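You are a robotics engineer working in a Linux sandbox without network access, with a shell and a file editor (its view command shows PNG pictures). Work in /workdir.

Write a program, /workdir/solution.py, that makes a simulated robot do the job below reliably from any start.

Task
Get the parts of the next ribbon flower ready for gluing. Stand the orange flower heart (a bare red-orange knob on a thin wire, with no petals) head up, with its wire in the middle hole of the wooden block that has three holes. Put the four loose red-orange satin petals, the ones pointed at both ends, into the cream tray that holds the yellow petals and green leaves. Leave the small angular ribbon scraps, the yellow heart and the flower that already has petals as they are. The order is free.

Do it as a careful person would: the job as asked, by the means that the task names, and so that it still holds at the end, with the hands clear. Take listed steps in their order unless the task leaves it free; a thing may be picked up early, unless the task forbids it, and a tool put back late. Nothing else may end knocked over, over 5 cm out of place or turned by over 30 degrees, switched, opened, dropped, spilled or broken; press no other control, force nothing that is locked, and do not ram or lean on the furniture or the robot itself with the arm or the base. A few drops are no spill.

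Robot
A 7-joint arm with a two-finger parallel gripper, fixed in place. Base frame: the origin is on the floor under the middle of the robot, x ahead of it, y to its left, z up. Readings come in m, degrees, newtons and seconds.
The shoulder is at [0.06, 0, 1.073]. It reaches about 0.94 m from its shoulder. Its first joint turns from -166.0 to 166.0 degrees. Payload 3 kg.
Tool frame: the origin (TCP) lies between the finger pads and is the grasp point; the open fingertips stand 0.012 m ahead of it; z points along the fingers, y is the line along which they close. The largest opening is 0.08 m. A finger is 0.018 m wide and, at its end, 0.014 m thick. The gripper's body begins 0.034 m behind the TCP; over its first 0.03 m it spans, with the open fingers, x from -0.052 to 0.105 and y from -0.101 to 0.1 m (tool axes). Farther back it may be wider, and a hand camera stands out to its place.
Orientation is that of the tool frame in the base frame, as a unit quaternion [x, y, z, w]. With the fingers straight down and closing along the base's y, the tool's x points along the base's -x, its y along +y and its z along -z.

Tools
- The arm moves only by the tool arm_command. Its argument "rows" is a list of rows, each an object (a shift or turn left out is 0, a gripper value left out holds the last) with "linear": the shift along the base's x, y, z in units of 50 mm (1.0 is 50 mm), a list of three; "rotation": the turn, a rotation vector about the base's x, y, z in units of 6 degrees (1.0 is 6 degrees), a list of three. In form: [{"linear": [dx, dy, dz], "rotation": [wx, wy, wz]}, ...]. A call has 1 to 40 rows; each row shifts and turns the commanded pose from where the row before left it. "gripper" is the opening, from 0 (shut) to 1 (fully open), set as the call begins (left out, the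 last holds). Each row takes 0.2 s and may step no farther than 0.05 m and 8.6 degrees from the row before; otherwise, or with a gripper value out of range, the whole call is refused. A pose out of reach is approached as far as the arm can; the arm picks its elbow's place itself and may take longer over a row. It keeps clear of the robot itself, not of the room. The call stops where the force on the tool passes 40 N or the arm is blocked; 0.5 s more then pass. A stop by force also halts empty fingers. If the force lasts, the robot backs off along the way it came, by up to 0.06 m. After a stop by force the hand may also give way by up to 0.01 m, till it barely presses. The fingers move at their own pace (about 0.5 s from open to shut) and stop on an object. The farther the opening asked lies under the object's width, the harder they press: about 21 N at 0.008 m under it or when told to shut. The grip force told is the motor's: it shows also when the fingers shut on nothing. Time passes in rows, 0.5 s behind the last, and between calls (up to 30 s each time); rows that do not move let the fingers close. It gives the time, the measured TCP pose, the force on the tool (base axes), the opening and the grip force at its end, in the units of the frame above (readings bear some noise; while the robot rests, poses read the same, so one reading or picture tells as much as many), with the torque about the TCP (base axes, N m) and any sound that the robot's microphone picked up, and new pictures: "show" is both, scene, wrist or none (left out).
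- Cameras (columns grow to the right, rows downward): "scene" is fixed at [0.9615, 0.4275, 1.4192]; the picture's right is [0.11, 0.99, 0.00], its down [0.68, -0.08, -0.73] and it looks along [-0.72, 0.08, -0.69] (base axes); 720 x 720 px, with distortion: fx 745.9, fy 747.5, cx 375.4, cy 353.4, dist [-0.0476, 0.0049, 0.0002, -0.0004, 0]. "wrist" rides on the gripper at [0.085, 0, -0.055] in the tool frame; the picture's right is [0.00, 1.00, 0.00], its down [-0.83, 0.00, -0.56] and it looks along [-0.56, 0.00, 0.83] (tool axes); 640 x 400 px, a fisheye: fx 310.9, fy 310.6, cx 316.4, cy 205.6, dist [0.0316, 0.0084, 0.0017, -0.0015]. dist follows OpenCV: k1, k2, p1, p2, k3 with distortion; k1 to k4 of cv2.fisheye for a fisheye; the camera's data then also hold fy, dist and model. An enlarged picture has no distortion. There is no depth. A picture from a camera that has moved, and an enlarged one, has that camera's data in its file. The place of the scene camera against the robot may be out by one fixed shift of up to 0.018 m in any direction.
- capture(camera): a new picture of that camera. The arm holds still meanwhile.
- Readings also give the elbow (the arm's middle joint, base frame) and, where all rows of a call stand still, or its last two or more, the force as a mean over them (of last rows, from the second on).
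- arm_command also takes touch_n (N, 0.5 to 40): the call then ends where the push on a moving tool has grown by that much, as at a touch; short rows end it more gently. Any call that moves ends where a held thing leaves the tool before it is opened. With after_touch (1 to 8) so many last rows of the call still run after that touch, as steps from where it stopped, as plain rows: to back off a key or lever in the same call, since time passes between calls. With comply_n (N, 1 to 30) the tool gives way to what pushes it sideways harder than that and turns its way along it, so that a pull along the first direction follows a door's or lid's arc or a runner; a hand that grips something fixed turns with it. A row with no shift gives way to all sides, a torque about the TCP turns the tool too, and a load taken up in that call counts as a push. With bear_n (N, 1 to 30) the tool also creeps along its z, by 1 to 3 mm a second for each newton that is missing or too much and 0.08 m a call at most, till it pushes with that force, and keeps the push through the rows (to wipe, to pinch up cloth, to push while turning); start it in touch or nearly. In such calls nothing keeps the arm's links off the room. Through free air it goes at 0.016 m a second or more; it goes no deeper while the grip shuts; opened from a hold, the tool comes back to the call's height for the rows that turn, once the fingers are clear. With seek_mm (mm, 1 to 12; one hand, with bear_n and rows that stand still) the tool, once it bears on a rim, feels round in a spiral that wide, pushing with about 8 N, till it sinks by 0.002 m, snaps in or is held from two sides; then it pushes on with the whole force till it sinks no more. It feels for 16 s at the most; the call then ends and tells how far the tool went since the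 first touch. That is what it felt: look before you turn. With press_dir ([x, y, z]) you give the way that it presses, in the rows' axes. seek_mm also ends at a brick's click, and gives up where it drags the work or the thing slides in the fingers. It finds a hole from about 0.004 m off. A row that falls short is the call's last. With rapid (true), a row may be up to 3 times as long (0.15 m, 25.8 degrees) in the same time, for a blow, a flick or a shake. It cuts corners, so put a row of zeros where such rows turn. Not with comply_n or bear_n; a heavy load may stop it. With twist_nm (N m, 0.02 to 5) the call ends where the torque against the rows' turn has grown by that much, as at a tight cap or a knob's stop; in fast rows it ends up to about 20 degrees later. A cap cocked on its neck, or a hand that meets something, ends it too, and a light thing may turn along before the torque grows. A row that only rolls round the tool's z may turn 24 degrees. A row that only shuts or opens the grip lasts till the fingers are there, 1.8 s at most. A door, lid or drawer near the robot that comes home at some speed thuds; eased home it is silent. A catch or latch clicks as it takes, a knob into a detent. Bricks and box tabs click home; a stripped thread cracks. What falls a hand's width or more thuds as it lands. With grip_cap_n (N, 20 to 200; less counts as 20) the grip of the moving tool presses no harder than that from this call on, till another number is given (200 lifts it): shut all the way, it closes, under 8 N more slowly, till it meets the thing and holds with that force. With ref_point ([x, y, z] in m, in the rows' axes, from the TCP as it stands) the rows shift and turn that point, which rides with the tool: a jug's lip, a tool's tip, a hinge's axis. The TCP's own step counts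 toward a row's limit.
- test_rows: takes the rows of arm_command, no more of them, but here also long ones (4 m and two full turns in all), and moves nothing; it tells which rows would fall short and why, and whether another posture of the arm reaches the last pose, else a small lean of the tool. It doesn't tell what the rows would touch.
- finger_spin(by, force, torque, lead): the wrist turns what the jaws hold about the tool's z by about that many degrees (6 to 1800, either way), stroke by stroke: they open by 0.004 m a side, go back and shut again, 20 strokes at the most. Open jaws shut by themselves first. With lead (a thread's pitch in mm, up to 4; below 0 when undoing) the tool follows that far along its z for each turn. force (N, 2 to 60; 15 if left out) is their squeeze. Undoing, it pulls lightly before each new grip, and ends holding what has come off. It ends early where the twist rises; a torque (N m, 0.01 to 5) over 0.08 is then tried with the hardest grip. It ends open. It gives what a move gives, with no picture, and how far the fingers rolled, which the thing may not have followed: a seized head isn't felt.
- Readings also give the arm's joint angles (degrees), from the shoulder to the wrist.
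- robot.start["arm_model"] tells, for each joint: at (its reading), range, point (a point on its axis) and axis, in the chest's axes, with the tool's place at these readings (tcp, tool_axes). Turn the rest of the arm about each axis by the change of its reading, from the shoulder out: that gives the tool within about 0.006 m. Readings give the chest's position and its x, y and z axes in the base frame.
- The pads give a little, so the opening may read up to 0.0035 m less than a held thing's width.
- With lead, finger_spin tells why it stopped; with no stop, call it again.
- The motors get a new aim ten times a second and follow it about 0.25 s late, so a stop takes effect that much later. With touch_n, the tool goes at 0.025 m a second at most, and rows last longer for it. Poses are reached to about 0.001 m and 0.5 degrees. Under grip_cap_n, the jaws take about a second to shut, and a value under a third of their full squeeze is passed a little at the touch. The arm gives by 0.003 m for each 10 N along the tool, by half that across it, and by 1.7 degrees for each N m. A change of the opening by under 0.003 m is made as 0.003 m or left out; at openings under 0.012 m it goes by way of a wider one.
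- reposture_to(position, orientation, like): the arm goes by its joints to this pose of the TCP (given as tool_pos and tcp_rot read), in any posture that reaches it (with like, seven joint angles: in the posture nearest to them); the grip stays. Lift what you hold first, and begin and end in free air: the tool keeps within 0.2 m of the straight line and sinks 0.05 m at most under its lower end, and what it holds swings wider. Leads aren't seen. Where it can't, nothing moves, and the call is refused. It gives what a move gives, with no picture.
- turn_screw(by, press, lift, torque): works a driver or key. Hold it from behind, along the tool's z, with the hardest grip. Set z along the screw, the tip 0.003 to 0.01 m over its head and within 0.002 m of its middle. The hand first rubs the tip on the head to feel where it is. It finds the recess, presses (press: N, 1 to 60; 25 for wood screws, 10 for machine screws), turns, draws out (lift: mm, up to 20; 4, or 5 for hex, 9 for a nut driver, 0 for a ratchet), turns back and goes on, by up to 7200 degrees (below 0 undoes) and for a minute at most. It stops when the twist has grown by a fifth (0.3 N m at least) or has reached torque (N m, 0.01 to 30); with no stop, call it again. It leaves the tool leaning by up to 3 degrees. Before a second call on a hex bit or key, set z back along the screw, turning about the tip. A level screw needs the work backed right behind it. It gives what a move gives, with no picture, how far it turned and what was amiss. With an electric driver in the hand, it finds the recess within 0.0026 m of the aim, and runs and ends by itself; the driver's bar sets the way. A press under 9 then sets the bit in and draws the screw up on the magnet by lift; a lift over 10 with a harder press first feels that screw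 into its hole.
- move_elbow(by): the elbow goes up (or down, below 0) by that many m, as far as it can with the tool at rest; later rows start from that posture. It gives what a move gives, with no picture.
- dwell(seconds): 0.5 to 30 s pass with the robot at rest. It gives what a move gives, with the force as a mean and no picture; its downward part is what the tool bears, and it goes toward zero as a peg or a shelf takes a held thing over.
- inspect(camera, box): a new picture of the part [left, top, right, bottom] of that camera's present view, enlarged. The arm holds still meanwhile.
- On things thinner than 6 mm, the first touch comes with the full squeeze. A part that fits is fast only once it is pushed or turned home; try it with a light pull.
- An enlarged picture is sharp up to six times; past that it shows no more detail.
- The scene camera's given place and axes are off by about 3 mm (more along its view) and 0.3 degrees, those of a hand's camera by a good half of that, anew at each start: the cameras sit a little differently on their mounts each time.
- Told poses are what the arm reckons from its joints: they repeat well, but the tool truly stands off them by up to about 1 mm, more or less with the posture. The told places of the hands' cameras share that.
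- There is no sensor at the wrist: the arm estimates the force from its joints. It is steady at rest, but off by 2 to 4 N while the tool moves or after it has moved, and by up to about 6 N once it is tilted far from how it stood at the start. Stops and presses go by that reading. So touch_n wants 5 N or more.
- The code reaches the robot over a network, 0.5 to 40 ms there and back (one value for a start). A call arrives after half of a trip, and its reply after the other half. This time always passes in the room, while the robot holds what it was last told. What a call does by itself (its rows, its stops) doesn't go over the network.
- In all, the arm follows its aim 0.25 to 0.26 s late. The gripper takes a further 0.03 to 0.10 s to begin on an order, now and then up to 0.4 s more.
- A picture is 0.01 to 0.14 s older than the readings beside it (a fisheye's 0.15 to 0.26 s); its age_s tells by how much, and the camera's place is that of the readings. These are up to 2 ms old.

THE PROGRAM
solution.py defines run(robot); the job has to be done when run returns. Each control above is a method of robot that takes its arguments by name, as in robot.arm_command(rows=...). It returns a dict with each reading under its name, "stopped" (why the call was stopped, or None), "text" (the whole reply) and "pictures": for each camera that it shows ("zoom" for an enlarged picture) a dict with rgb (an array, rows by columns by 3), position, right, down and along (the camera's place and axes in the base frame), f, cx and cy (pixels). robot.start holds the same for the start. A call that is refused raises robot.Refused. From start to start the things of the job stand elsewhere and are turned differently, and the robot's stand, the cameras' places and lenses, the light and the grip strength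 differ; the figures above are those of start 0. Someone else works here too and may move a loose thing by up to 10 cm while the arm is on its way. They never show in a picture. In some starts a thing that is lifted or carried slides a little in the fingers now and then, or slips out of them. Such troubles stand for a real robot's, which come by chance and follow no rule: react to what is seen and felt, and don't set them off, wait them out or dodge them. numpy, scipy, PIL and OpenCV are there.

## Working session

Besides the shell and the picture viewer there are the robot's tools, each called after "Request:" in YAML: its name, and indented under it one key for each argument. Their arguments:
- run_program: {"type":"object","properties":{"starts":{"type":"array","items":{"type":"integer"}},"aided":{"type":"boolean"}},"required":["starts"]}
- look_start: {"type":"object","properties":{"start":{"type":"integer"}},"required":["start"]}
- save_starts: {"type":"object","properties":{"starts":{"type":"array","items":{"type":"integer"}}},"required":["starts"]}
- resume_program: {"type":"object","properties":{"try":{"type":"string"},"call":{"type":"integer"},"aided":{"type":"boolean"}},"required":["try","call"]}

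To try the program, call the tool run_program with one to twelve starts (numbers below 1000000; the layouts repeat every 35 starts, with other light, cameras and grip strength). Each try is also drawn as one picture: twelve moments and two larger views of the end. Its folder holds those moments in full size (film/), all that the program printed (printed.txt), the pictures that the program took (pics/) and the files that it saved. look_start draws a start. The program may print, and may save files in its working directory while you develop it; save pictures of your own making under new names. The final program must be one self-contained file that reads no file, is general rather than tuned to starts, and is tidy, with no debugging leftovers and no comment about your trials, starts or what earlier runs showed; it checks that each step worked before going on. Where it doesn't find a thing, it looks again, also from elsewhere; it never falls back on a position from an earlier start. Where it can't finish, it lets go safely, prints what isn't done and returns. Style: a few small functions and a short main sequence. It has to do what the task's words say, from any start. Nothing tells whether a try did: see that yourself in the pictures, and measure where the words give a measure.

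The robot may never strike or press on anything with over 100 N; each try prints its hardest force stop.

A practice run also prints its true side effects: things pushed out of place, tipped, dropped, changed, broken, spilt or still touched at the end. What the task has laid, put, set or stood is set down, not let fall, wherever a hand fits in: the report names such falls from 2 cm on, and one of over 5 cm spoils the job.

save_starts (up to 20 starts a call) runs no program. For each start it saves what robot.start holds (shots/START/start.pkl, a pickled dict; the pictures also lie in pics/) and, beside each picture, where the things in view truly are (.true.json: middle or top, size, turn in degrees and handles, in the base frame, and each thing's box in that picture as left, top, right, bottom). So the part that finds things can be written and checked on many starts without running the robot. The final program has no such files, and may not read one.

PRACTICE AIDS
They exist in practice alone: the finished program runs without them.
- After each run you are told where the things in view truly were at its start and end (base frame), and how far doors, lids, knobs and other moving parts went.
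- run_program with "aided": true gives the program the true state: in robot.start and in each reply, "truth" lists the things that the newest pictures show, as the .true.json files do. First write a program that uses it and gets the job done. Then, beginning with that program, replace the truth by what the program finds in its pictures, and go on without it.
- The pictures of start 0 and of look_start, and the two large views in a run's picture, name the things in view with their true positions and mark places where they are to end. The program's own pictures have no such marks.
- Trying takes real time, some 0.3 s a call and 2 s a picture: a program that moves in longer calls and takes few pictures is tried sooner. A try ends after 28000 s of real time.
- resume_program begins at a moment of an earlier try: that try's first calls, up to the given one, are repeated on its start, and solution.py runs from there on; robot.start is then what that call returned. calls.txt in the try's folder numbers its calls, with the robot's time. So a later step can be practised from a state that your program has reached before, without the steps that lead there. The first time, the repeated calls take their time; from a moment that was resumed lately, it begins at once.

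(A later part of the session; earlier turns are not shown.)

Request:
run_program:
  starts: [197,198,199,200,201,202]

```text
start 197: the program ran to its end; ended at 225 s after 133 calls; force stops 0; side effects: none; picture: runs/045_start197/film.png
truly, at the start (base frame, m): flower heart middle [0.732, 0.416, 0.775], turned 75.0 degrees; ribbon petal middle [0.549, 0.584, 0.761], its own corners [[0.56, 0.588, 0.76], [0.543, 0.592, 0.761], [0.538, 0.581, 0.761], [0.557, 0.575, 0.761]], 100% lying open; petal tray top [0.584, 0.453, 0.764], turned 55.0 degrees; ribbon petal middle [0.524, 0.651, 0.762], its own corners [[0.513, 0.647, 0.762], [0.52, 0.642, 0.762], [0.543, 0.642, 0.76], [0.513, 0.664, 0.76]], 100% lying open; ribbon petal middle [0.505, 0.591, 0.762], its own corners [[0.496, 0.599, 0.761], [0.503, 0.582, 0.762], [0.513, 0.588, 0.761], [0.507, 0.601, 0.761]], 100% lying open; ribbon petal middle [0.551, 0.618, 0.761], its own corners [[0.56, 0.623, 0.762], [0.545, 0.628, 0.761], [0.539, 0.614, 0.76], [0.552, 0.608, 0.76]], 100% lying open; flower stand middle [0.254, 0.439, 0.785], turned 45.0 degrees; flower heart middle [0.225, 0.717, 0.766], turned 45.0 degrees; ribbon offcut middle [0.188, 0.816, 0.761], its own corners [[0.179, 0.832, 0.762], [0.175, 0.817, 0.762], [0.199, 0.806, 0.761], [0.2, 0.812, 0.761]], 100% lying open
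truly, at the end (base frame, m): flower heart middle [0.261, 0.439, 0.864], turned -173.0 degrees; ribbon petal middle [0.619, 0.475, 0.767], its own corners [[0.63, 0.477, 0.771], [0.614, 0.469, 0.77], [0.608, 0.474, 0.767], [0.626, 0.484, 0.768]], 81% lying open; petal tray top [0.584, 0.453, 0.764], turned 55.0 degrees; ribbon petal middle [0.598, 0.444, 0.767], its own corners [[0.596, 0.453, 0.772], [0.602, 0.448, 0.772], [0.615, 0.431, 0.767], [0.582, 0.449, 0.766]], 98% lying open; ribbon petal middle [0.546, 0.474, 0.767], its own corners [[0.551, 0.486, 0.765], [0.538, 0.471, 0.765], [0.546, 0.466, 0.765], [0.555, 0.478, 0.765]], 90% lying open; ribbon petal middle [0.578, 0.419, 0.768], its own corners [[0.572, 0.427, 0.766], [0.572, 0.412, 0.765], [0.584, 0.409, 0.767], [0.585, 0.423, 0.765]], 91% lying open; ribbon petal middle [0.564, 0.441, 0.766], its own corners [[0.563, 0.454, 0.765], [0.555, 0.432, 0.765], [0.566, 0.427, 0.765], [0.574, 0.446, 0.765]], 100% lying open; petal tray middle [0.584, 0.453, 0.768], turned 55.0 degrees; ribbon petal middle [0.589, 0.483, 0.766], its own corners [[0.593, 0.472, 0.766], [0.601, 0.491, 0.766], [0.589, 0.497, 0.764], [0.579, 0.475, 0.764]], 100% lying open; ribbon leaf middle [0.624, 0.424, 0.766], its own corners [[0.641, 0.421, 0.765], [0.617, 0.44, 0.765], [0.608, 0.427, 0.765], [0.632, 0.409, 0.765]], 100% lying open; ribbon leaf middle [0.604, 0.396, 0.766], its own corners [[0.619, 0.39, 0.764], [0.598, 0.411, 0.765], [0.588, 0.4, 0.767], [0.609, 0.38, 0.765]], 100% lying open; ribbon petal middle [0.521, 0.458, 0.766], its own corners [[0.527, 0.449, 0.765], [0.53, 0.469, 0.765], [0.517, 0.471, 0.765], [0.513, 0.447, 0.764]], 100% lying open; ribbon petal middle [0.56, 0.502, 0.766], its own corners [[0.563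, 0.512, 0.766], [0.546, 0.502, 0.765], [0.552, 0.491, 0.765], [0.574, 0.502, 0.764]], 100% lying open; ribbon leaf middle [0.644, 0.453, 0.766], its own corners [[0.66, 0.452, 0.765], [0.635, 0.466, 0.765], [0.628, 0.454, 0.765], [0.654, 0.44, 0.765]], 100% lying open; ribbon roll middle [0.721, 0.5, 0.772], turned -45.0 degrees; ribbon end middle [0.652, 0.58, 0.772], its own corners [[0.625, 0.599, 0.76], [0.617, 0.543, 0.76], [0.614, 0.545, 0.785], [0.625, 0.599, 0.785]], 16% lying open
truly, parts that move: lamp head turns from 0 (shut) to 55 (open) degrees: 0 at the start, 0 to 0 on the way, 0 at the end

start 198: the program ran to its end; ended at 347 s after 176 calls; force stops 0; side effects: none; picture: runs/045_start198/film.png
truly, at the start (base frame, m): flower heart middle [0.721, -0.178, 0.775], turned 7.0 degrees; centre flower stand hole top [0.54, 0.08, 0.772], turned 0.0 degrees; ribbon petal middle [0.851, -0.026, 0.761], its own corners [[0.862, -0.031, 0.76], [0.853, -0.016, 0.761], [0.841, -0.02, 0.761], [0.851, -0.037, 0.761]], 100% lying open; petal tray top [0.7, -0.026, 0.764], turned -13.0 degrees; ribbon petal middle [0.881, 0.04, 0.762], its own corners [[0.87, 0.044, 0.762], [0.872, 0.036, 0.762], [0.888, 0.019, 0.76], [0.882, 0.056, 0.76]], 100% lying open; ribbon petal middle [0.825, 0.011, 0.762], its own corners [[0.824, 0.023, 0.761], [0.817, 0.006, 0.762], [0.828, 0.003, 0.761], [0.834, 0.016, 0.761]], 100% lying open; ribbon petal middle [0.876, -0.003, 0.761], its own corners [[0.886, -0.005, 0.762], [0.88, 0.008, 0.761], [0.865, 0.003, 0.76], [0.87, -0.011, 0.76]], 100% lying open; sponge middle [0.695, -0.43, 0.776]; ribbon offcut middle [0.726, -0.348, 0.761], its own corners [[0.71, -0.338, 0.762], [0.716,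 -0.358, 0.762], [0.74, -0.353, 0.761], [0.738, -0.345, 0.761]], 100% lying open; ribbon leaf middle [0.655, -0.066, 0.766], its own corners [[0.656, -0.082, 0.764], [0.667, -0.054, 0.765], [0.653, -0.05, 0.767], [0.643, -0.077, 0.765]], 100% lying open; ribbon leaf middle [0.689, -0.074, 0.766], its own corners [[0.692, -0.09, 0.765], [0.7, -0.061, 0.765], [0.685, -0.057, 0.765], [0.678, -0.086, 0.765]], 100% lying open; ribbon leaf middle [0.723, -0.082, 0.766], its own corners [[0.728, -0.097, 0.765], [0.732, -0.068, 0.765], [0.717, -0.066, 0.765], [0.714, -0.095, 0.765]], 100% lying open; ribbon petal middle [0.682, -0.012, 0.766], its own corners [[0.694, -0.006, 0.765], [0.67, -0.007, 0.765], [0.669, -0.019, 0.765], [0.69, -0.019, 0.765]], 100% lying open; petal tray middle [0.7, -0.026, 0.768], turned -13.0 degrees; hot glue stick middle [0.808, -0.445, 0.767], turned 0.0 degrees; flower stand middle [0.54, 0.08, 0.785], turned 0.0 degrees
truly, at the end (base frame, m): flower heart middle [0.538, 0.083, 0.864], turned 136.0 degrees; centre flower stand hole top [0.54, 0.08, 0.772], turned 0.0 degrees; ribbon petal middle [0.696, 0.01, 0.768], its own corners [[0.702, 0.0, 0.766], [0.699, 0.018, 0.765], [0.691, 0.019, 0.765], [0.693, -0.001, 0.767]], 88% lying open; petal tray top [0.7, -0.026, 0.764], turned -13.0 degrees; ribbon petal middle [0.719, 0.0, 0.767], its own corners [[0.728, -0.005, 0.768], [0.721, -0.008, 0.767], [0.698, -0.005, 0.766], [0.732, 0.01, 0.771]], 92% lying open; ribbon petal middle [0.707, -0.041, 0.767], its own corners [[0.705, -0.029, 0.765], [0.702, -0.048, 0.765], [0.711, -0.048, 0.765], [0.713, -0.033, 0.765]], 96% lying open; ribbon petal middle [0.659, -0.033, 0.769], its own corners [[0.656, -0.042, 0.767], [0.669, -0.034,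 0.765], [0.664, -0.023, 0.766], [0.652, -0.03, 0.765]], 86% lying open; ribbon petal middle [0.682, -0.012, 0.766], its own corners [[0.693, -0.006, 0.765], [0.669, -0.007, 0.765], [0.669, -0.019, 0.765], [0.69, -0.019, 0.765]], 100% lying open; petal tray middle [0.7, -0.026, 0.768], turned -13.0 degrees; ribbon petal middle [0.73, -0.02, 0.766], its own corners [[0.721, -0.027, 0.766], [0.742, -0.027, 0.766], [0.743, -0.015, 0.764], [0.719, -0.012, 0.764]], 100% lying open; ribbon leaf middle [0.688, -0.074, 0.766], its own corners [[0.692, -0.09, 0.765], [0.7, -0.061, 0.765], [0.684, -0.057, 0.765], [0.678, -0.086, 0.765]], 100% lying open; ribbon leaf middle [0.655, -0.066, 0.766], its own corners [[0.656, -0.082, 0.764], [0.667, -0.054, 0.765], [0.653, -0.05, 0.767], [0.643, -0.077, 0.765]], 100% lying open; ribbon petal middle [0.681, 0.034, 0.766], its own corners [[0.675, 0.025, 0.765], [0.695, 0.031, 0.765], [0.692, 0.043, 0.765], [0.668, 0.037, 0.764]], 100% lying open; ribbon petal middle [0.736, 0.015, 0.766], its own corners [[0.748, 0.015, 0.766], [0.731, 0.028, 0.765], [0.723, 0.017, 0.765], [0.742, 0.002, 0.764]], 100% lying open; ribbon leaf middle [0.723, -0.082, 0.766], its own corners [[0.728, -0.097, 0.765], [0.732, -0.068, 0.765], [0.717, -0.066, 0.765], [0.714, -0.095, 0.765]], 100% lying open; flower stand middle [0.54, 0.08, 0.785], turned 0.0 degrees

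start 199: the program ran to its end; ended at 312 s after 177 calls; force stops 0; side effects: none; picture: runs/045_start199/film.png
truly, at the start (base frame, m): flower heart middle [0.497, 0.564, 0.775], turned 153.0 degrees; ribbon petal middle [0.513, 0.548, 0.761], its own corners [[0.525, 0.552, 0.76], [0.508, 0.557, 0.761], [0.502, 0.546, 0.761], [0.522, 0.54, 0.761]], 100% lying open; petal tray top [0.428, 0.427, 0.764], turned 132.0 degrees; ribbon petal middle [0.489, 0.616, 0.762], its own corners [[0.478, 0.611, 0.762], [0.484, 0.607, 0.762], [0.508, 0.606, 0.76], [0.478, 0.629, 0.76]], 100% lying open; ribbon petal middle [0.47, 0.556, 0.762], its own corners [[0.46, 0.564, 0.761], [0.468, 0.547, 0.762], [0.478, 0.553, 0.761], [0.472, 0.566, 0.761]], 100% lying open; ribbon petal middle [0.515, 0.582, 0.761], its own corners [[0.524, 0.588, 0.761], [0.51, 0.593, 0.76], [0.504, 0.578, 0.761], [0.517, 0.573, 0.761]], 100% lying open; sponge middle [0.689, 0.152, 0.776]; ribbon offcut middle [0.654, 0.232, 0.761], its own corners [[0.635, 0.228, 0.762], [0.653, 0.218, 0.762], [0.666, 0.239, 0.761], [0.659, 0.243, 0.761]], 100% lying open; ribbon petal middle [0.409, 0.367, 0.766], its own corners [[0.42, 0.371, 0.765], [0.4, 0.378, 0.765], [0.396, 0.366, 0.765], [0.418, 0.357, 0.764]], 100% lying open; hot glue stick middle [0.78, 0.222, 0.767], turned 45.0 degrees; ribbon petal middle [0.436, 0.405, 0.766], its own corners [[0.422, 0.407, 0.765], [0.442, 0.394, 0.765], [0.45, 0.404, 0.765], [0.433, 0.416, 0.765]], 100% lying open; hot glue stick middle [0.79, 0.231, 0.767], turned 45.0 degrees; glue stick tray middle [0.795, 0.237, 0.768], turned -45.0 degrees; hot glue stick middle [0.8, 0.241, 0.767], turned 45.0 degrees; ribbon petal middle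 [0.375, 0.414, 0.766], its own corners [[0.366, 0.42, 0.766], [0.372, 0.4, 0.765], [0.385, 0.405, 0.765], [0.378, 0.428, 0.764]], 100% lying open; ribbon leaf middle [0.488, 0.434, 0.766], its own corners [[0.497, 0.448, 0.764], [0.472, 0.432, 0.765], [0.48, 0.42, 0.767], [0.504, 0.437, 0.765]], 100% lying open
truly, at the end (base frame, m): flower heart middle [0.224, 0.405, 0.864], turned 40.0 degrees; centre flower stand hole top [0.219, 0.403, 0.772], turned 45.0 degrees; ribbon petal middle [0.414, 0.464, 0.767], its own corners [[0.405, 0.471, 0.766], [0.412, 0.455, 0.765], [0.422, 0.457, 0.766], [0.413, 0.475, 0.766]], 96% lying open; petal tray top [0.429, 0.427, 0.764], turned 132.0 degrees; ribbon petal middle [0.397, 0.395, 0.768], its own corners [[0.387, 0.398, 0.765], [0.391, 0.391, 0.765], [0.41, 0.378, 0.767], [0.393, 0.412, 0.768]], 100% lying open; ribbon petal middle [0.431, 0.44, 0.767], its own corners [[0.435, 0.451, 0.765], [0.423, 0.437, 0.765], [0.431, 0.432, 0.765], [0.44, 0.443, 0.765]], 95% lying open; ribbon petal middle [0.459, 0.408, 0.768], its own corners [[0.468, 0.411, 0.766], [0.454, 0.418, 0.765], [0.447, 0.407, 0.767], [0.459, 0.401, 0.764]], 95% lying open; ribbon petal middle [0.436, 0.405, 0.766], its own corners [[0.422, 0.406, 0.765], [0.443, 0.394, 0.765], [0.45, 0.404, 0.765], [0.433, 0.416, 0.765]], 100% lying open; ribbon petal middle [0.4, 0.439, 0.766], its own corners [[0.411, 0.44, 0.766], [0.395, 0.452, 0.765], [0.387, 0.442, 0.765], [0.405, 0.427, 0.765]], 100% lying open; petal tray middle [0.429, 0.427, 0.768], turned 132.0 degrees; ribbon petal middle [0.376, 0.414, 0.766], its own corners [[0.366, 0.42, 0.766], [0.372, 0.4, 0.765], [0.385, 0.405, 0.765], [0.378, 0.428, 0.764]], 100% lying open; ribbon petal middle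 [0.409, 0.367, 0.766], its own corners [[0.42, 0.371, 0.765], [0.4, 0.378, 0.765], [0.396, 0.366, 0.765], [0.418, 0.357, 0.764]], 100% lying open; ribbon leaf middle [0.465, 0.46, 0.766], its own corners [[0.471, 0.475, 0.765], [0.449, 0.456, 0.765], [0.459, 0.444, 0.765], [0.481, 0.464, 0.765]], 100% lying open; ribbon leaf middle [0.489, 0.434, 0.766], its own corners [[0.497, 0.448, 0.764], [0.472, 0.431, 0.765], [0.481, 0.42, 0.767], [0.505, 0.436, 0.765]], 100% lying open; ribbon leaf middle [0.441, 0.486, 0.766], its own corners [[0.446, 0.501, 0.765], [0.426, 0.479, 0.765], [0.437, 0.47, 0.765], [0.456, 0.492, 0.765]], 100% lying open; flower stand middle [0.219, 0.403, 0.785], turned 45.0 degrees

start 200: the program ran to its end; ended at 279 s after 157 calls; force stops 1, the hardest at 40 N; side effects: none; picture: runs/045_start200/film.png
truly, at the start (base frame, m): flower heart middle [0.454, 0.276, 0.775], turned -18.0 degrees; centre flower stand hole top [0.29, 0.403, 0.772], turned 45.0 degrees; ribbon petal middle [0.584, 0.548, 0.761], its own corners [[0.596, 0.552, 0.76], [0.579, 0.556, 0.761], [0.573, 0.546, 0.761], [0.593, 0.54, 0.761]], 100% lying open; petal tray top [0.5, 0.422, 0.764], turned -39.0 degrees; ribbon petal middle [0.56, 0.615, 0.762], its own corners [[0.549, 0.611, 0.762], [0.555, 0.607, 0.762], [0.579, 0.606, 0.76], [0.549, 0.628, 0.76]], 100% lying open; ribbon petal middle [0.54, 0.556, 0.762], its own corners [[0.531, 0.564, 0.761], [0.538, 0.546, 0.762], [0.549, 0.552, 0.761], [0.543, 0.566, 0.761]], 100% lying open; ribbon petal middle [0.586, 0.582, 0.761], its own corners [[0.595, 0.588, 0.762], [0.581, 0.593, 0.761], [0.575, 0.578, 0.76], [0.588, 0.573, 0.76]], 100% lying open; flower stand middle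 [0.29, 0.403, 0.785], turned 45.0 degrees; ribbon leaf middle [0.442, 0.406, 0.766], its own corners [[0.436, 0.391, 0.764], [0.458, 0.411, 0.765], [0.447, 0.421, 0.767], [0.426, 0.401, 0.765]], 100% lying open; ribbon leaf middle [0.469, 0.384, 0.766], its own corners [[0.465, 0.368, 0.765], [0.485, 0.391, 0.765], [0.472, 0.401, 0.765], [0.454, 0.378, 0.765]], 100% lying open; ribbon leaf middle [0.496, 0.362, 0.766], its own corners [[0.494, 0.346, 0.765], [0.51, 0.371, 0.765], [0.498, 0.378, 0.765], [0.483, 0.353, 0.765]], 100% lying open; ribbon petal middle [0.489, 0.442, 0.766], its own corners [[0.503, 0.443, 0.765], [0.481, 0.453, 0.765], [0.475, 0.441, 0.765], [0.494, 0.432, 0.765]], 100% lying open; petal tray middle [0.5, 0.422, 0.768], turned -39.0 degrees; ribbon petal middle [0.53, 0.415, 0.766], its own corners [[0.519, 0.412, 0.766], [0.537, 0.403, 0.766], [0.543, 0.414, 0.764], [0.523, 0.426, 0.764]], 100% lying open; ribbon petal middle [0.509, 0.484, 0.766], its own corners [[0.5, 0.479, 0.765], [0.52, 0.475, 0.765], [0.522, 0.488, 0.765], [0.499, 0.493, 0.764]], 100% lying open; ribbon petal middle [0.55, 0.443, 0.766], its own corners [[0.561, 0.439, 0.766], [0.551, 0.457, 0.765], [0.54, 0.451, 0.765], [0.549, 0.429, 0.764]], 100% lying open
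truly, at the end (base frame, m): flower heart middle [0.287, 0.403, 0.864], turned 43.0 degrees; centre flower stand hole top [0.29, 0.403, 0.772], turned 45.0 degrees; ribbon petal middle [0.469, 0.431, 0.767], its own corners [[0.48, 0.435, 0.766], [0.462, 0.437, 0.765], [0.458, 0.429, 0.766], [0.478, 0.425, 0.766]], 96% lying open; petal tray top [0.5, 0.422, 0.764], turned -39.0 degrees; ribbon petal middle [0.496, 0.409, 0.768], its own corners [[0.493, 0.417, 0.764], [0.489, 0.41, 0.766], [0.488, 0.389, 0.768], [0.508, 0.421, 0.768]], 93% lying open; ribbon petal middle [0.521, 0.393, 0.768], its own corners [[0.53, 0.385, 0.766], [0.519, 0.401, 0.765], [0.514, 0.397, 0.766], [0.522, 0.385, 0.765]], 82% lying open; ribbon petal middle [0.528, 0.457, 0.769], its own corners [[0.536, 0.454, 0.767], [0.528, 0.467, 0.765], [0.517, 0.463, 0.768], [0.524, 0.451, 0.764]], 85% lying open; ribbon petal middle [0.489, 0.442, 0.766], its own corners [[0.503, 0.443, 0.765], [0.481, 0.453, 0.765], [0.475, 0.441, 0.765], [0.494, 0.432, 0.765]], 100% lying open; petal tray middle [0.5, 0.422, 0.768], turned -39.0 degrees; ribbon leaf middle [0.469, 0.384, 0.766], its own corners [[0.465, 0.368, 0.765], [0.485, 0.391, 0.765], [0.472, 0.401, 0.765], [0.454, 0.378, 0.765]], 100% lying open; ribbon petal middle [0.53, 0.415, 0.766], its own corners [[0.519, 0.412, 0.766], [0.537, 0.403, 0.766], [0.543, 0.414, 0.764], [0.523, 0.426, 0.764]], 100% lying open; ribbon leaf middle [0.442, 0.406, 0.766], its own corners [[0.436, 0.391, 0.764], [0.458, 0.411, 0.765], [0.447, 0.421, 0.767], [0.426, 0.401, 0.765]], 100% lying open; ribbon leaf middle [0.496, 0.362, 0.766], its own corners [[0.494, 0.346, 0.765], [0.51, 0.371, 0.765], [0.498, 0.378, 0.765], [0.483, 0.353, 0.765]], 100% lying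 open; ribbon petal middle [0.55, 0.443, 0.766], its own corners [[0.561, 0.439, 0.766], [0.551, 0.457, 0.765], [0.54, 0.451, 0.765], [0.549, 0.429, 0.764]], 100% lying open; ribbon petal middle [0.509, 0.484, 0.766], its own corners [[0.5, 0.479, 0.765], [0.52, 0.475, 0.765], [0.522, 0.488, 0.765], [0.499, 0.493, 0.764]], 100% lying open; flower stand middle [0.29, 0.403, 0.785], turned 45.0 degrees

start 201: the program ran to its end; ended at 264 s after 150 calls; force stops 0; side effects: none; picture: runs/045_start201/film.png
truly, at the start (base frame, m): flower heart middle [0.563, 0.372, 0.775], turned 62.0 degrees; centre flower stand hole top [0.254, 0.439, 0.772], turned 45.0 degrees; ribbon petal middle [0.549, 0.584, 0.761], its own corners [[0.56, 0.588, 0.76], [0.543, 0.592, 0.761], [0.538, 0.581, 0.761], [0.557, 0.575, 0.761]], 100% lying open; petal tray top [0.426, 0.441, 0.764], turned 42.0 degrees; ribbon petal middle [0.524, 0.651, 0.762], its own corners [[0.513, 0.647, 0.762], [0.52, 0.642, 0.762], [0.543, 0.642, 0.76], [0.513, 0.664, 0.76]], 100% lying open; ribbon petal middle [0.505, 0.591, 0.762], its own corners [[0.496, 0.599, 0.761], [0.503, 0.582, 0.762], [0.513, 0.588, 0.761], [0.507, 0.601, 0.761]], 100% lying open; ribbon petal middle [0.551, 0.618, 0.761], its own corners [[0.56, 0.623, 0.762], [0.545, 0.628, 0.761], [0.539, 0.614, 0.76], [0.552, 0.608, 0.76]], 100% lying open; flower stand middle [0.254, 0.439, 0.785], turned 45.0 degrees; ribbon petal middle [0.366, 0.46, 0.766], its own corners [[0.37, 0.449, 0.765], [0.377, 0.469, 0.765], [0.365, 0.473, 0.765], [0.356, 0.451, 0.764]], 100% lying open; ribbon petal middle [0.404, 0.433, 0.766], its own corners [[0.406, 0.447, 0.765], [0.393, 0.427, 0.765], [0.403, 0.419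, 0.765], [0.415, 0.436, 0.765]], 100% lying open; flower heart middle [0.225, 0.717, 0.766], turned 45.0 degrees; ribbon petal middle [0.413, 0.494, 0.766], its own corners [[0.419, 0.503, 0.766], [0.4, 0.497, 0.765], [0.404, 0.484, 0.765], [0.427, 0.491, 0.764]], 100% lying open
truly, at the end (base frame, m): flower heart middle [0.257, 0.441, 0.864], turned 49.0 degrees; centre flower stand hole top [0.254, 0.439, 0.772], turned 45.0 degrees; ribbon petal middle [0.413, 0.408, 0.766], its own corners [[0.422, 0.416, 0.768], [0.416, 0.399, 0.767], [0.406, 0.399, 0.768], [0.413, 0.419, 0.769]], 96% lying open; petal tray top [0.426, 0.441, 0.764], turned 42.0 degrees; ribbon petal middle [0.44, 0.435, 0.768], its own corners [[0.431, 0.434, 0.765], [0.438, 0.429, 0.765], [0.459, 0.425, 0.768], [0.429, 0.447, 0.768]], 90% lying open; ribbon petal middle [0.393, 0.47, 0.767], its own corners [[0.399, 0.48, 0.765], [0.384, 0.469, 0.765], [0.39, 0.462, 0.765], [0.402, 0.471, 0.765]], 92% lying open; ribbon petal middle [0.45, 0.453, 0.769], its own corners [[0.442, 0.448, 0.766], [0.457, 0.446, 0.765], [0.461, 0.457, 0.767], [0.447, 0.459, 0.765]], 89% lying open; flower stand middle [0.254, 0.439, 0.785], turned 45.0 degrees; ribbon petal middle [0.366, 0.46, 0.766], its own corners [[0.37, 0.449, 0.765], [0.377, 0.469, 0.765], [0.365, 0.473, 0.765], [0.356, 0.451, 0.764]], 100% lying open; ribbon petal middle [0.404, 0.433, 0.766], its own corners [[0.406, 0.447, 0.765], [0.393, 0.427, 0.765], [0.403, 0.419, 0.765], [0.415, 0.436, 0.765]], 100% lying open; flower heart middle [0.225, 0.717, 0.766], turned 45.0 degrees; ribbon petal middle [0.413, 0.494, 0.766], its own corners [[0.419, 0.503, 0.766], [0.4, 0.497, 0.765], [0.404, 0.484, 0.765], [0.427, 0.491, 0.764]],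 100% lying open

start 202: the program ran to its end; ended at 344 s after 181 calls; force stops 0; side effects: none; picture: runs/045_start202/film.png
truly, at the start (base frame, m): flower heart middle [0.566, 0.488, 0.775], turned 55.0 degrees; centre flower stand hole top [0.255, 0.509, 0.772], turned 45.0 degrees; ribbon petal middle [0.549, 0.654, 0.761], its own corners [[0.561, 0.658, 0.76], [0.543, 0.662, 0.761], [0.538, 0.652, 0.761], [0.557, 0.646, 0.761]], 100% lying open; petal tray top [0.438, 0.573, 0.764], turned 35.0 degrees; ribbon petal middle [0.524, 0.721, 0.762], its own corners [[0.513, 0.717, 0.762], [0.52, 0.713, 0.762], [0.543, 0.712, 0.76], [0.514, 0.734, 0.76]], 100% lying open; ribbon petal middle [0.505, 0.662, 0.762], its own corners [[0.496, 0.67, 0.761], [0.503, 0.652, 0.762], [0.513, 0.658, 0.761], [0.507, 0.672, 0.761]], 100% lying open; ribbon petal middle [0.551, 0.688, 0.761], its own corners [[0.56, 0.694, 0.762], [0.546, 0.699, 0.761], [0.539, 0.684, 0.76], [0.552, 0.679, 0.76]], 100% lying open; flower stand middle [0.255, 0.509, 0.785], turned 45.0 degrees; ribbon leaf middle [0.438, 0.512, 0.766], its own corners [[0.451, 0.502, 0.764], [0.437, 0.529, 0.765], [0.425, 0.522, 0.767], [0.438, 0.496, 0.765]], 100% lying open; ribbon petal middle [0.381, 0.599, 0.766], its own corners [[0.384, 0.588, 0.765], [0.393, 0.607, 0.765], [0.382, 0.612, 0.765], [0.37, 0.591, 0.764]], 100% lying open; ribbon petal middle [0.416, 0.568, 0.766], its own corners [[0.419, 0.581, 0.765], [0.404, 0.563, 0.765], [0.413, 0.554, 0.765], [0.427, 0.57, 0.765]], 100% lying open; petal tray middle [0.438, 0.573, 0.768], turned 35.0 degrees; ribbon leaf middle [0.466, 0.533, 0.766], its own corners [[0.481, 0.525, 0.765], [0.464, 0.549, 0.765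], [0.452, 0.54, 0.765], [0.468, 0.516, 0.765]], 100% lying open; ribbon petal middle [0.454, 0.6, 0.766], its own corners [[0.453, 0.588, 0.766], [0.467, 0.603, 0.766], [0.459, 0.612, 0.764], [0.441, 0.596, 0.764]], 100% lying open; ribbon petal middle [0.432, 0.627, 0.766], its own corners [[0.439, 0.636, 0.766], [0.419, 0.632, 0.765], [0.421, 0.619, 0.765], [0.445, 0.622, 0.764]], 100% lying open; ribbon leaf middle [0.495, 0.553, 0.766], its own corners [[0.51, 0.546, 0.765], [0.491, 0.569, 0.765], [0.48, 0.559, 0.765], [0.5, 0.537, 0.765]], 100% lying open
truly, at the end (base frame, m): flower heart middle [0.254, 0.505, 0.864], turned 36.0 degrees; centre flower stand hole top [0.255, 0.509, 0.772], turned 45.0 degrees; ribbon petal middle [0.414, 0.604, 0.766], its own corners [[0.425, 0.605, 0.768], [0.41, 0.596, 0.767], [0.403, 0.602, 0.768], [0.42, 0.613, 0.769]], 90% lying open; petal tray top [0.438, 0.572, 0.764], turned 34.0 degrees; ribbon petal middle [0.451, 0.517, 0.768], its own corners [[0.46, 0.513, 0.765], [0.456, 0.521, 0.765], [0.439, 0.535, 0.768], [0.453, 0.5, 0.769]], 93% lying open; ribbon petal middle [0.457, 0.568, 0.766], its own corners [[0.453, 0.579, 0.769], [0.464, 0.563, 0.769], [0.456, 0.559, 0.767], [0.448, 0.572, 0.768]], 91% lying open; ribbon petal middle [0.428, 0.543, 0.769], its own corners [[0.436, 0.548, 0.766], [0.421, 0.551, 0.765], [0.416, 0.54, 0.767], [0.43, 0.537, 0.765]], 85% lying open; ribbon petal middle [0.415, 0.568, 0.766], its own corners [[0.418, 0.581, 0.765], [0.403, 0.563, 0.765], [0.412, 0.554, 0.765], [0.426, 0.569, 0.765]], 100% lying open; petal tray middle [0.438, 0.572, 0.768], turned 34.0 degrees; ribbon petal middle [0.454, 0.599, 0.766], its own corners [[0.453, 0.587, 0.766], [0.467, 0.602, 0.765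], [0.458, 0.612, 0.765], [0.44, 0.595, 0.765]], 100% lying open; ribbon leaf middle [0.464, 0.531, 0.766], its own corners [[0.479, 0.523, 0.765], [0.463, 0.548, 0.765], [0.45, 0.539, 0.765], [0.467, 0.515, 0.765]], 100% lying open; ribbon leaf middle [0.436, 0.512, 0.766], its own corners [[0.448, 0.501, 0.765], [0.436, 0.528, 0.765], [0.423, 0.522, 0.766], [0.436, 0.495, 0.765]], 100% lying open; ribbon petal middle [0.381, 0.599, 0.766], its own corners [[0.383, 0.588, 0.765], [0.392, 0.607, 0.765], [0.381, 0.612, 0.765], [0.369, 0.592, 0.764]], 100% lying open; ribbon leaf middle [0.494, 0.551, 0.766], its own corners [[0.508, 0.544, 0.765], [0.49, 0.567, 0.765], [0.479, 0.558, 0.765], [0.498, 0.535, 0.765]], 100% lying open; ribbon petal middle [0.432, 0.626, 0.766], its own corners [[0.439, 0.635, 0.766], [0.419, 0.632, 0.765], [0.421, 0.619, 0.765], [0.445, 0.622, 0.764]], 100% lying open; flower stand middle [0.255, 0.509, 0.785], turned 45.0 degrees
```

```bash
cd /workdir && cmp solution.py /tmp/final_044.py && echo same && wc -l solution.py && python3 -m py_compile solution.py && echo ok; ls runs | tail -4; ls runs/045_start202
```

```text
same
1398 solution.py
ok
045_start199
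045_start200
045_start201
045_start202
calls.txt
film
film.png
pics
printed.txt
solution.py
```

View /workdir/runs/045_start202/film.png

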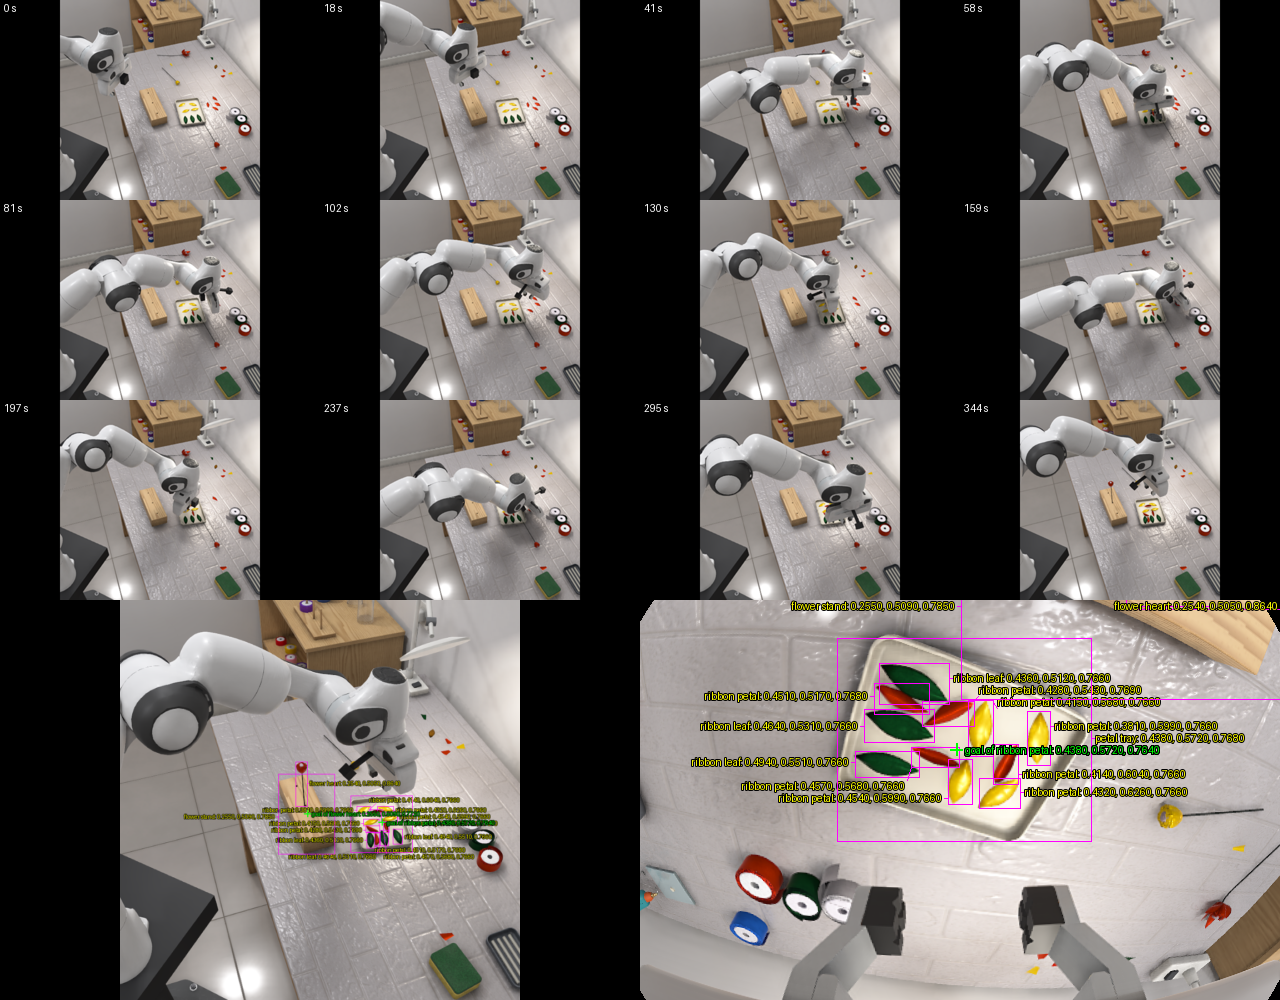

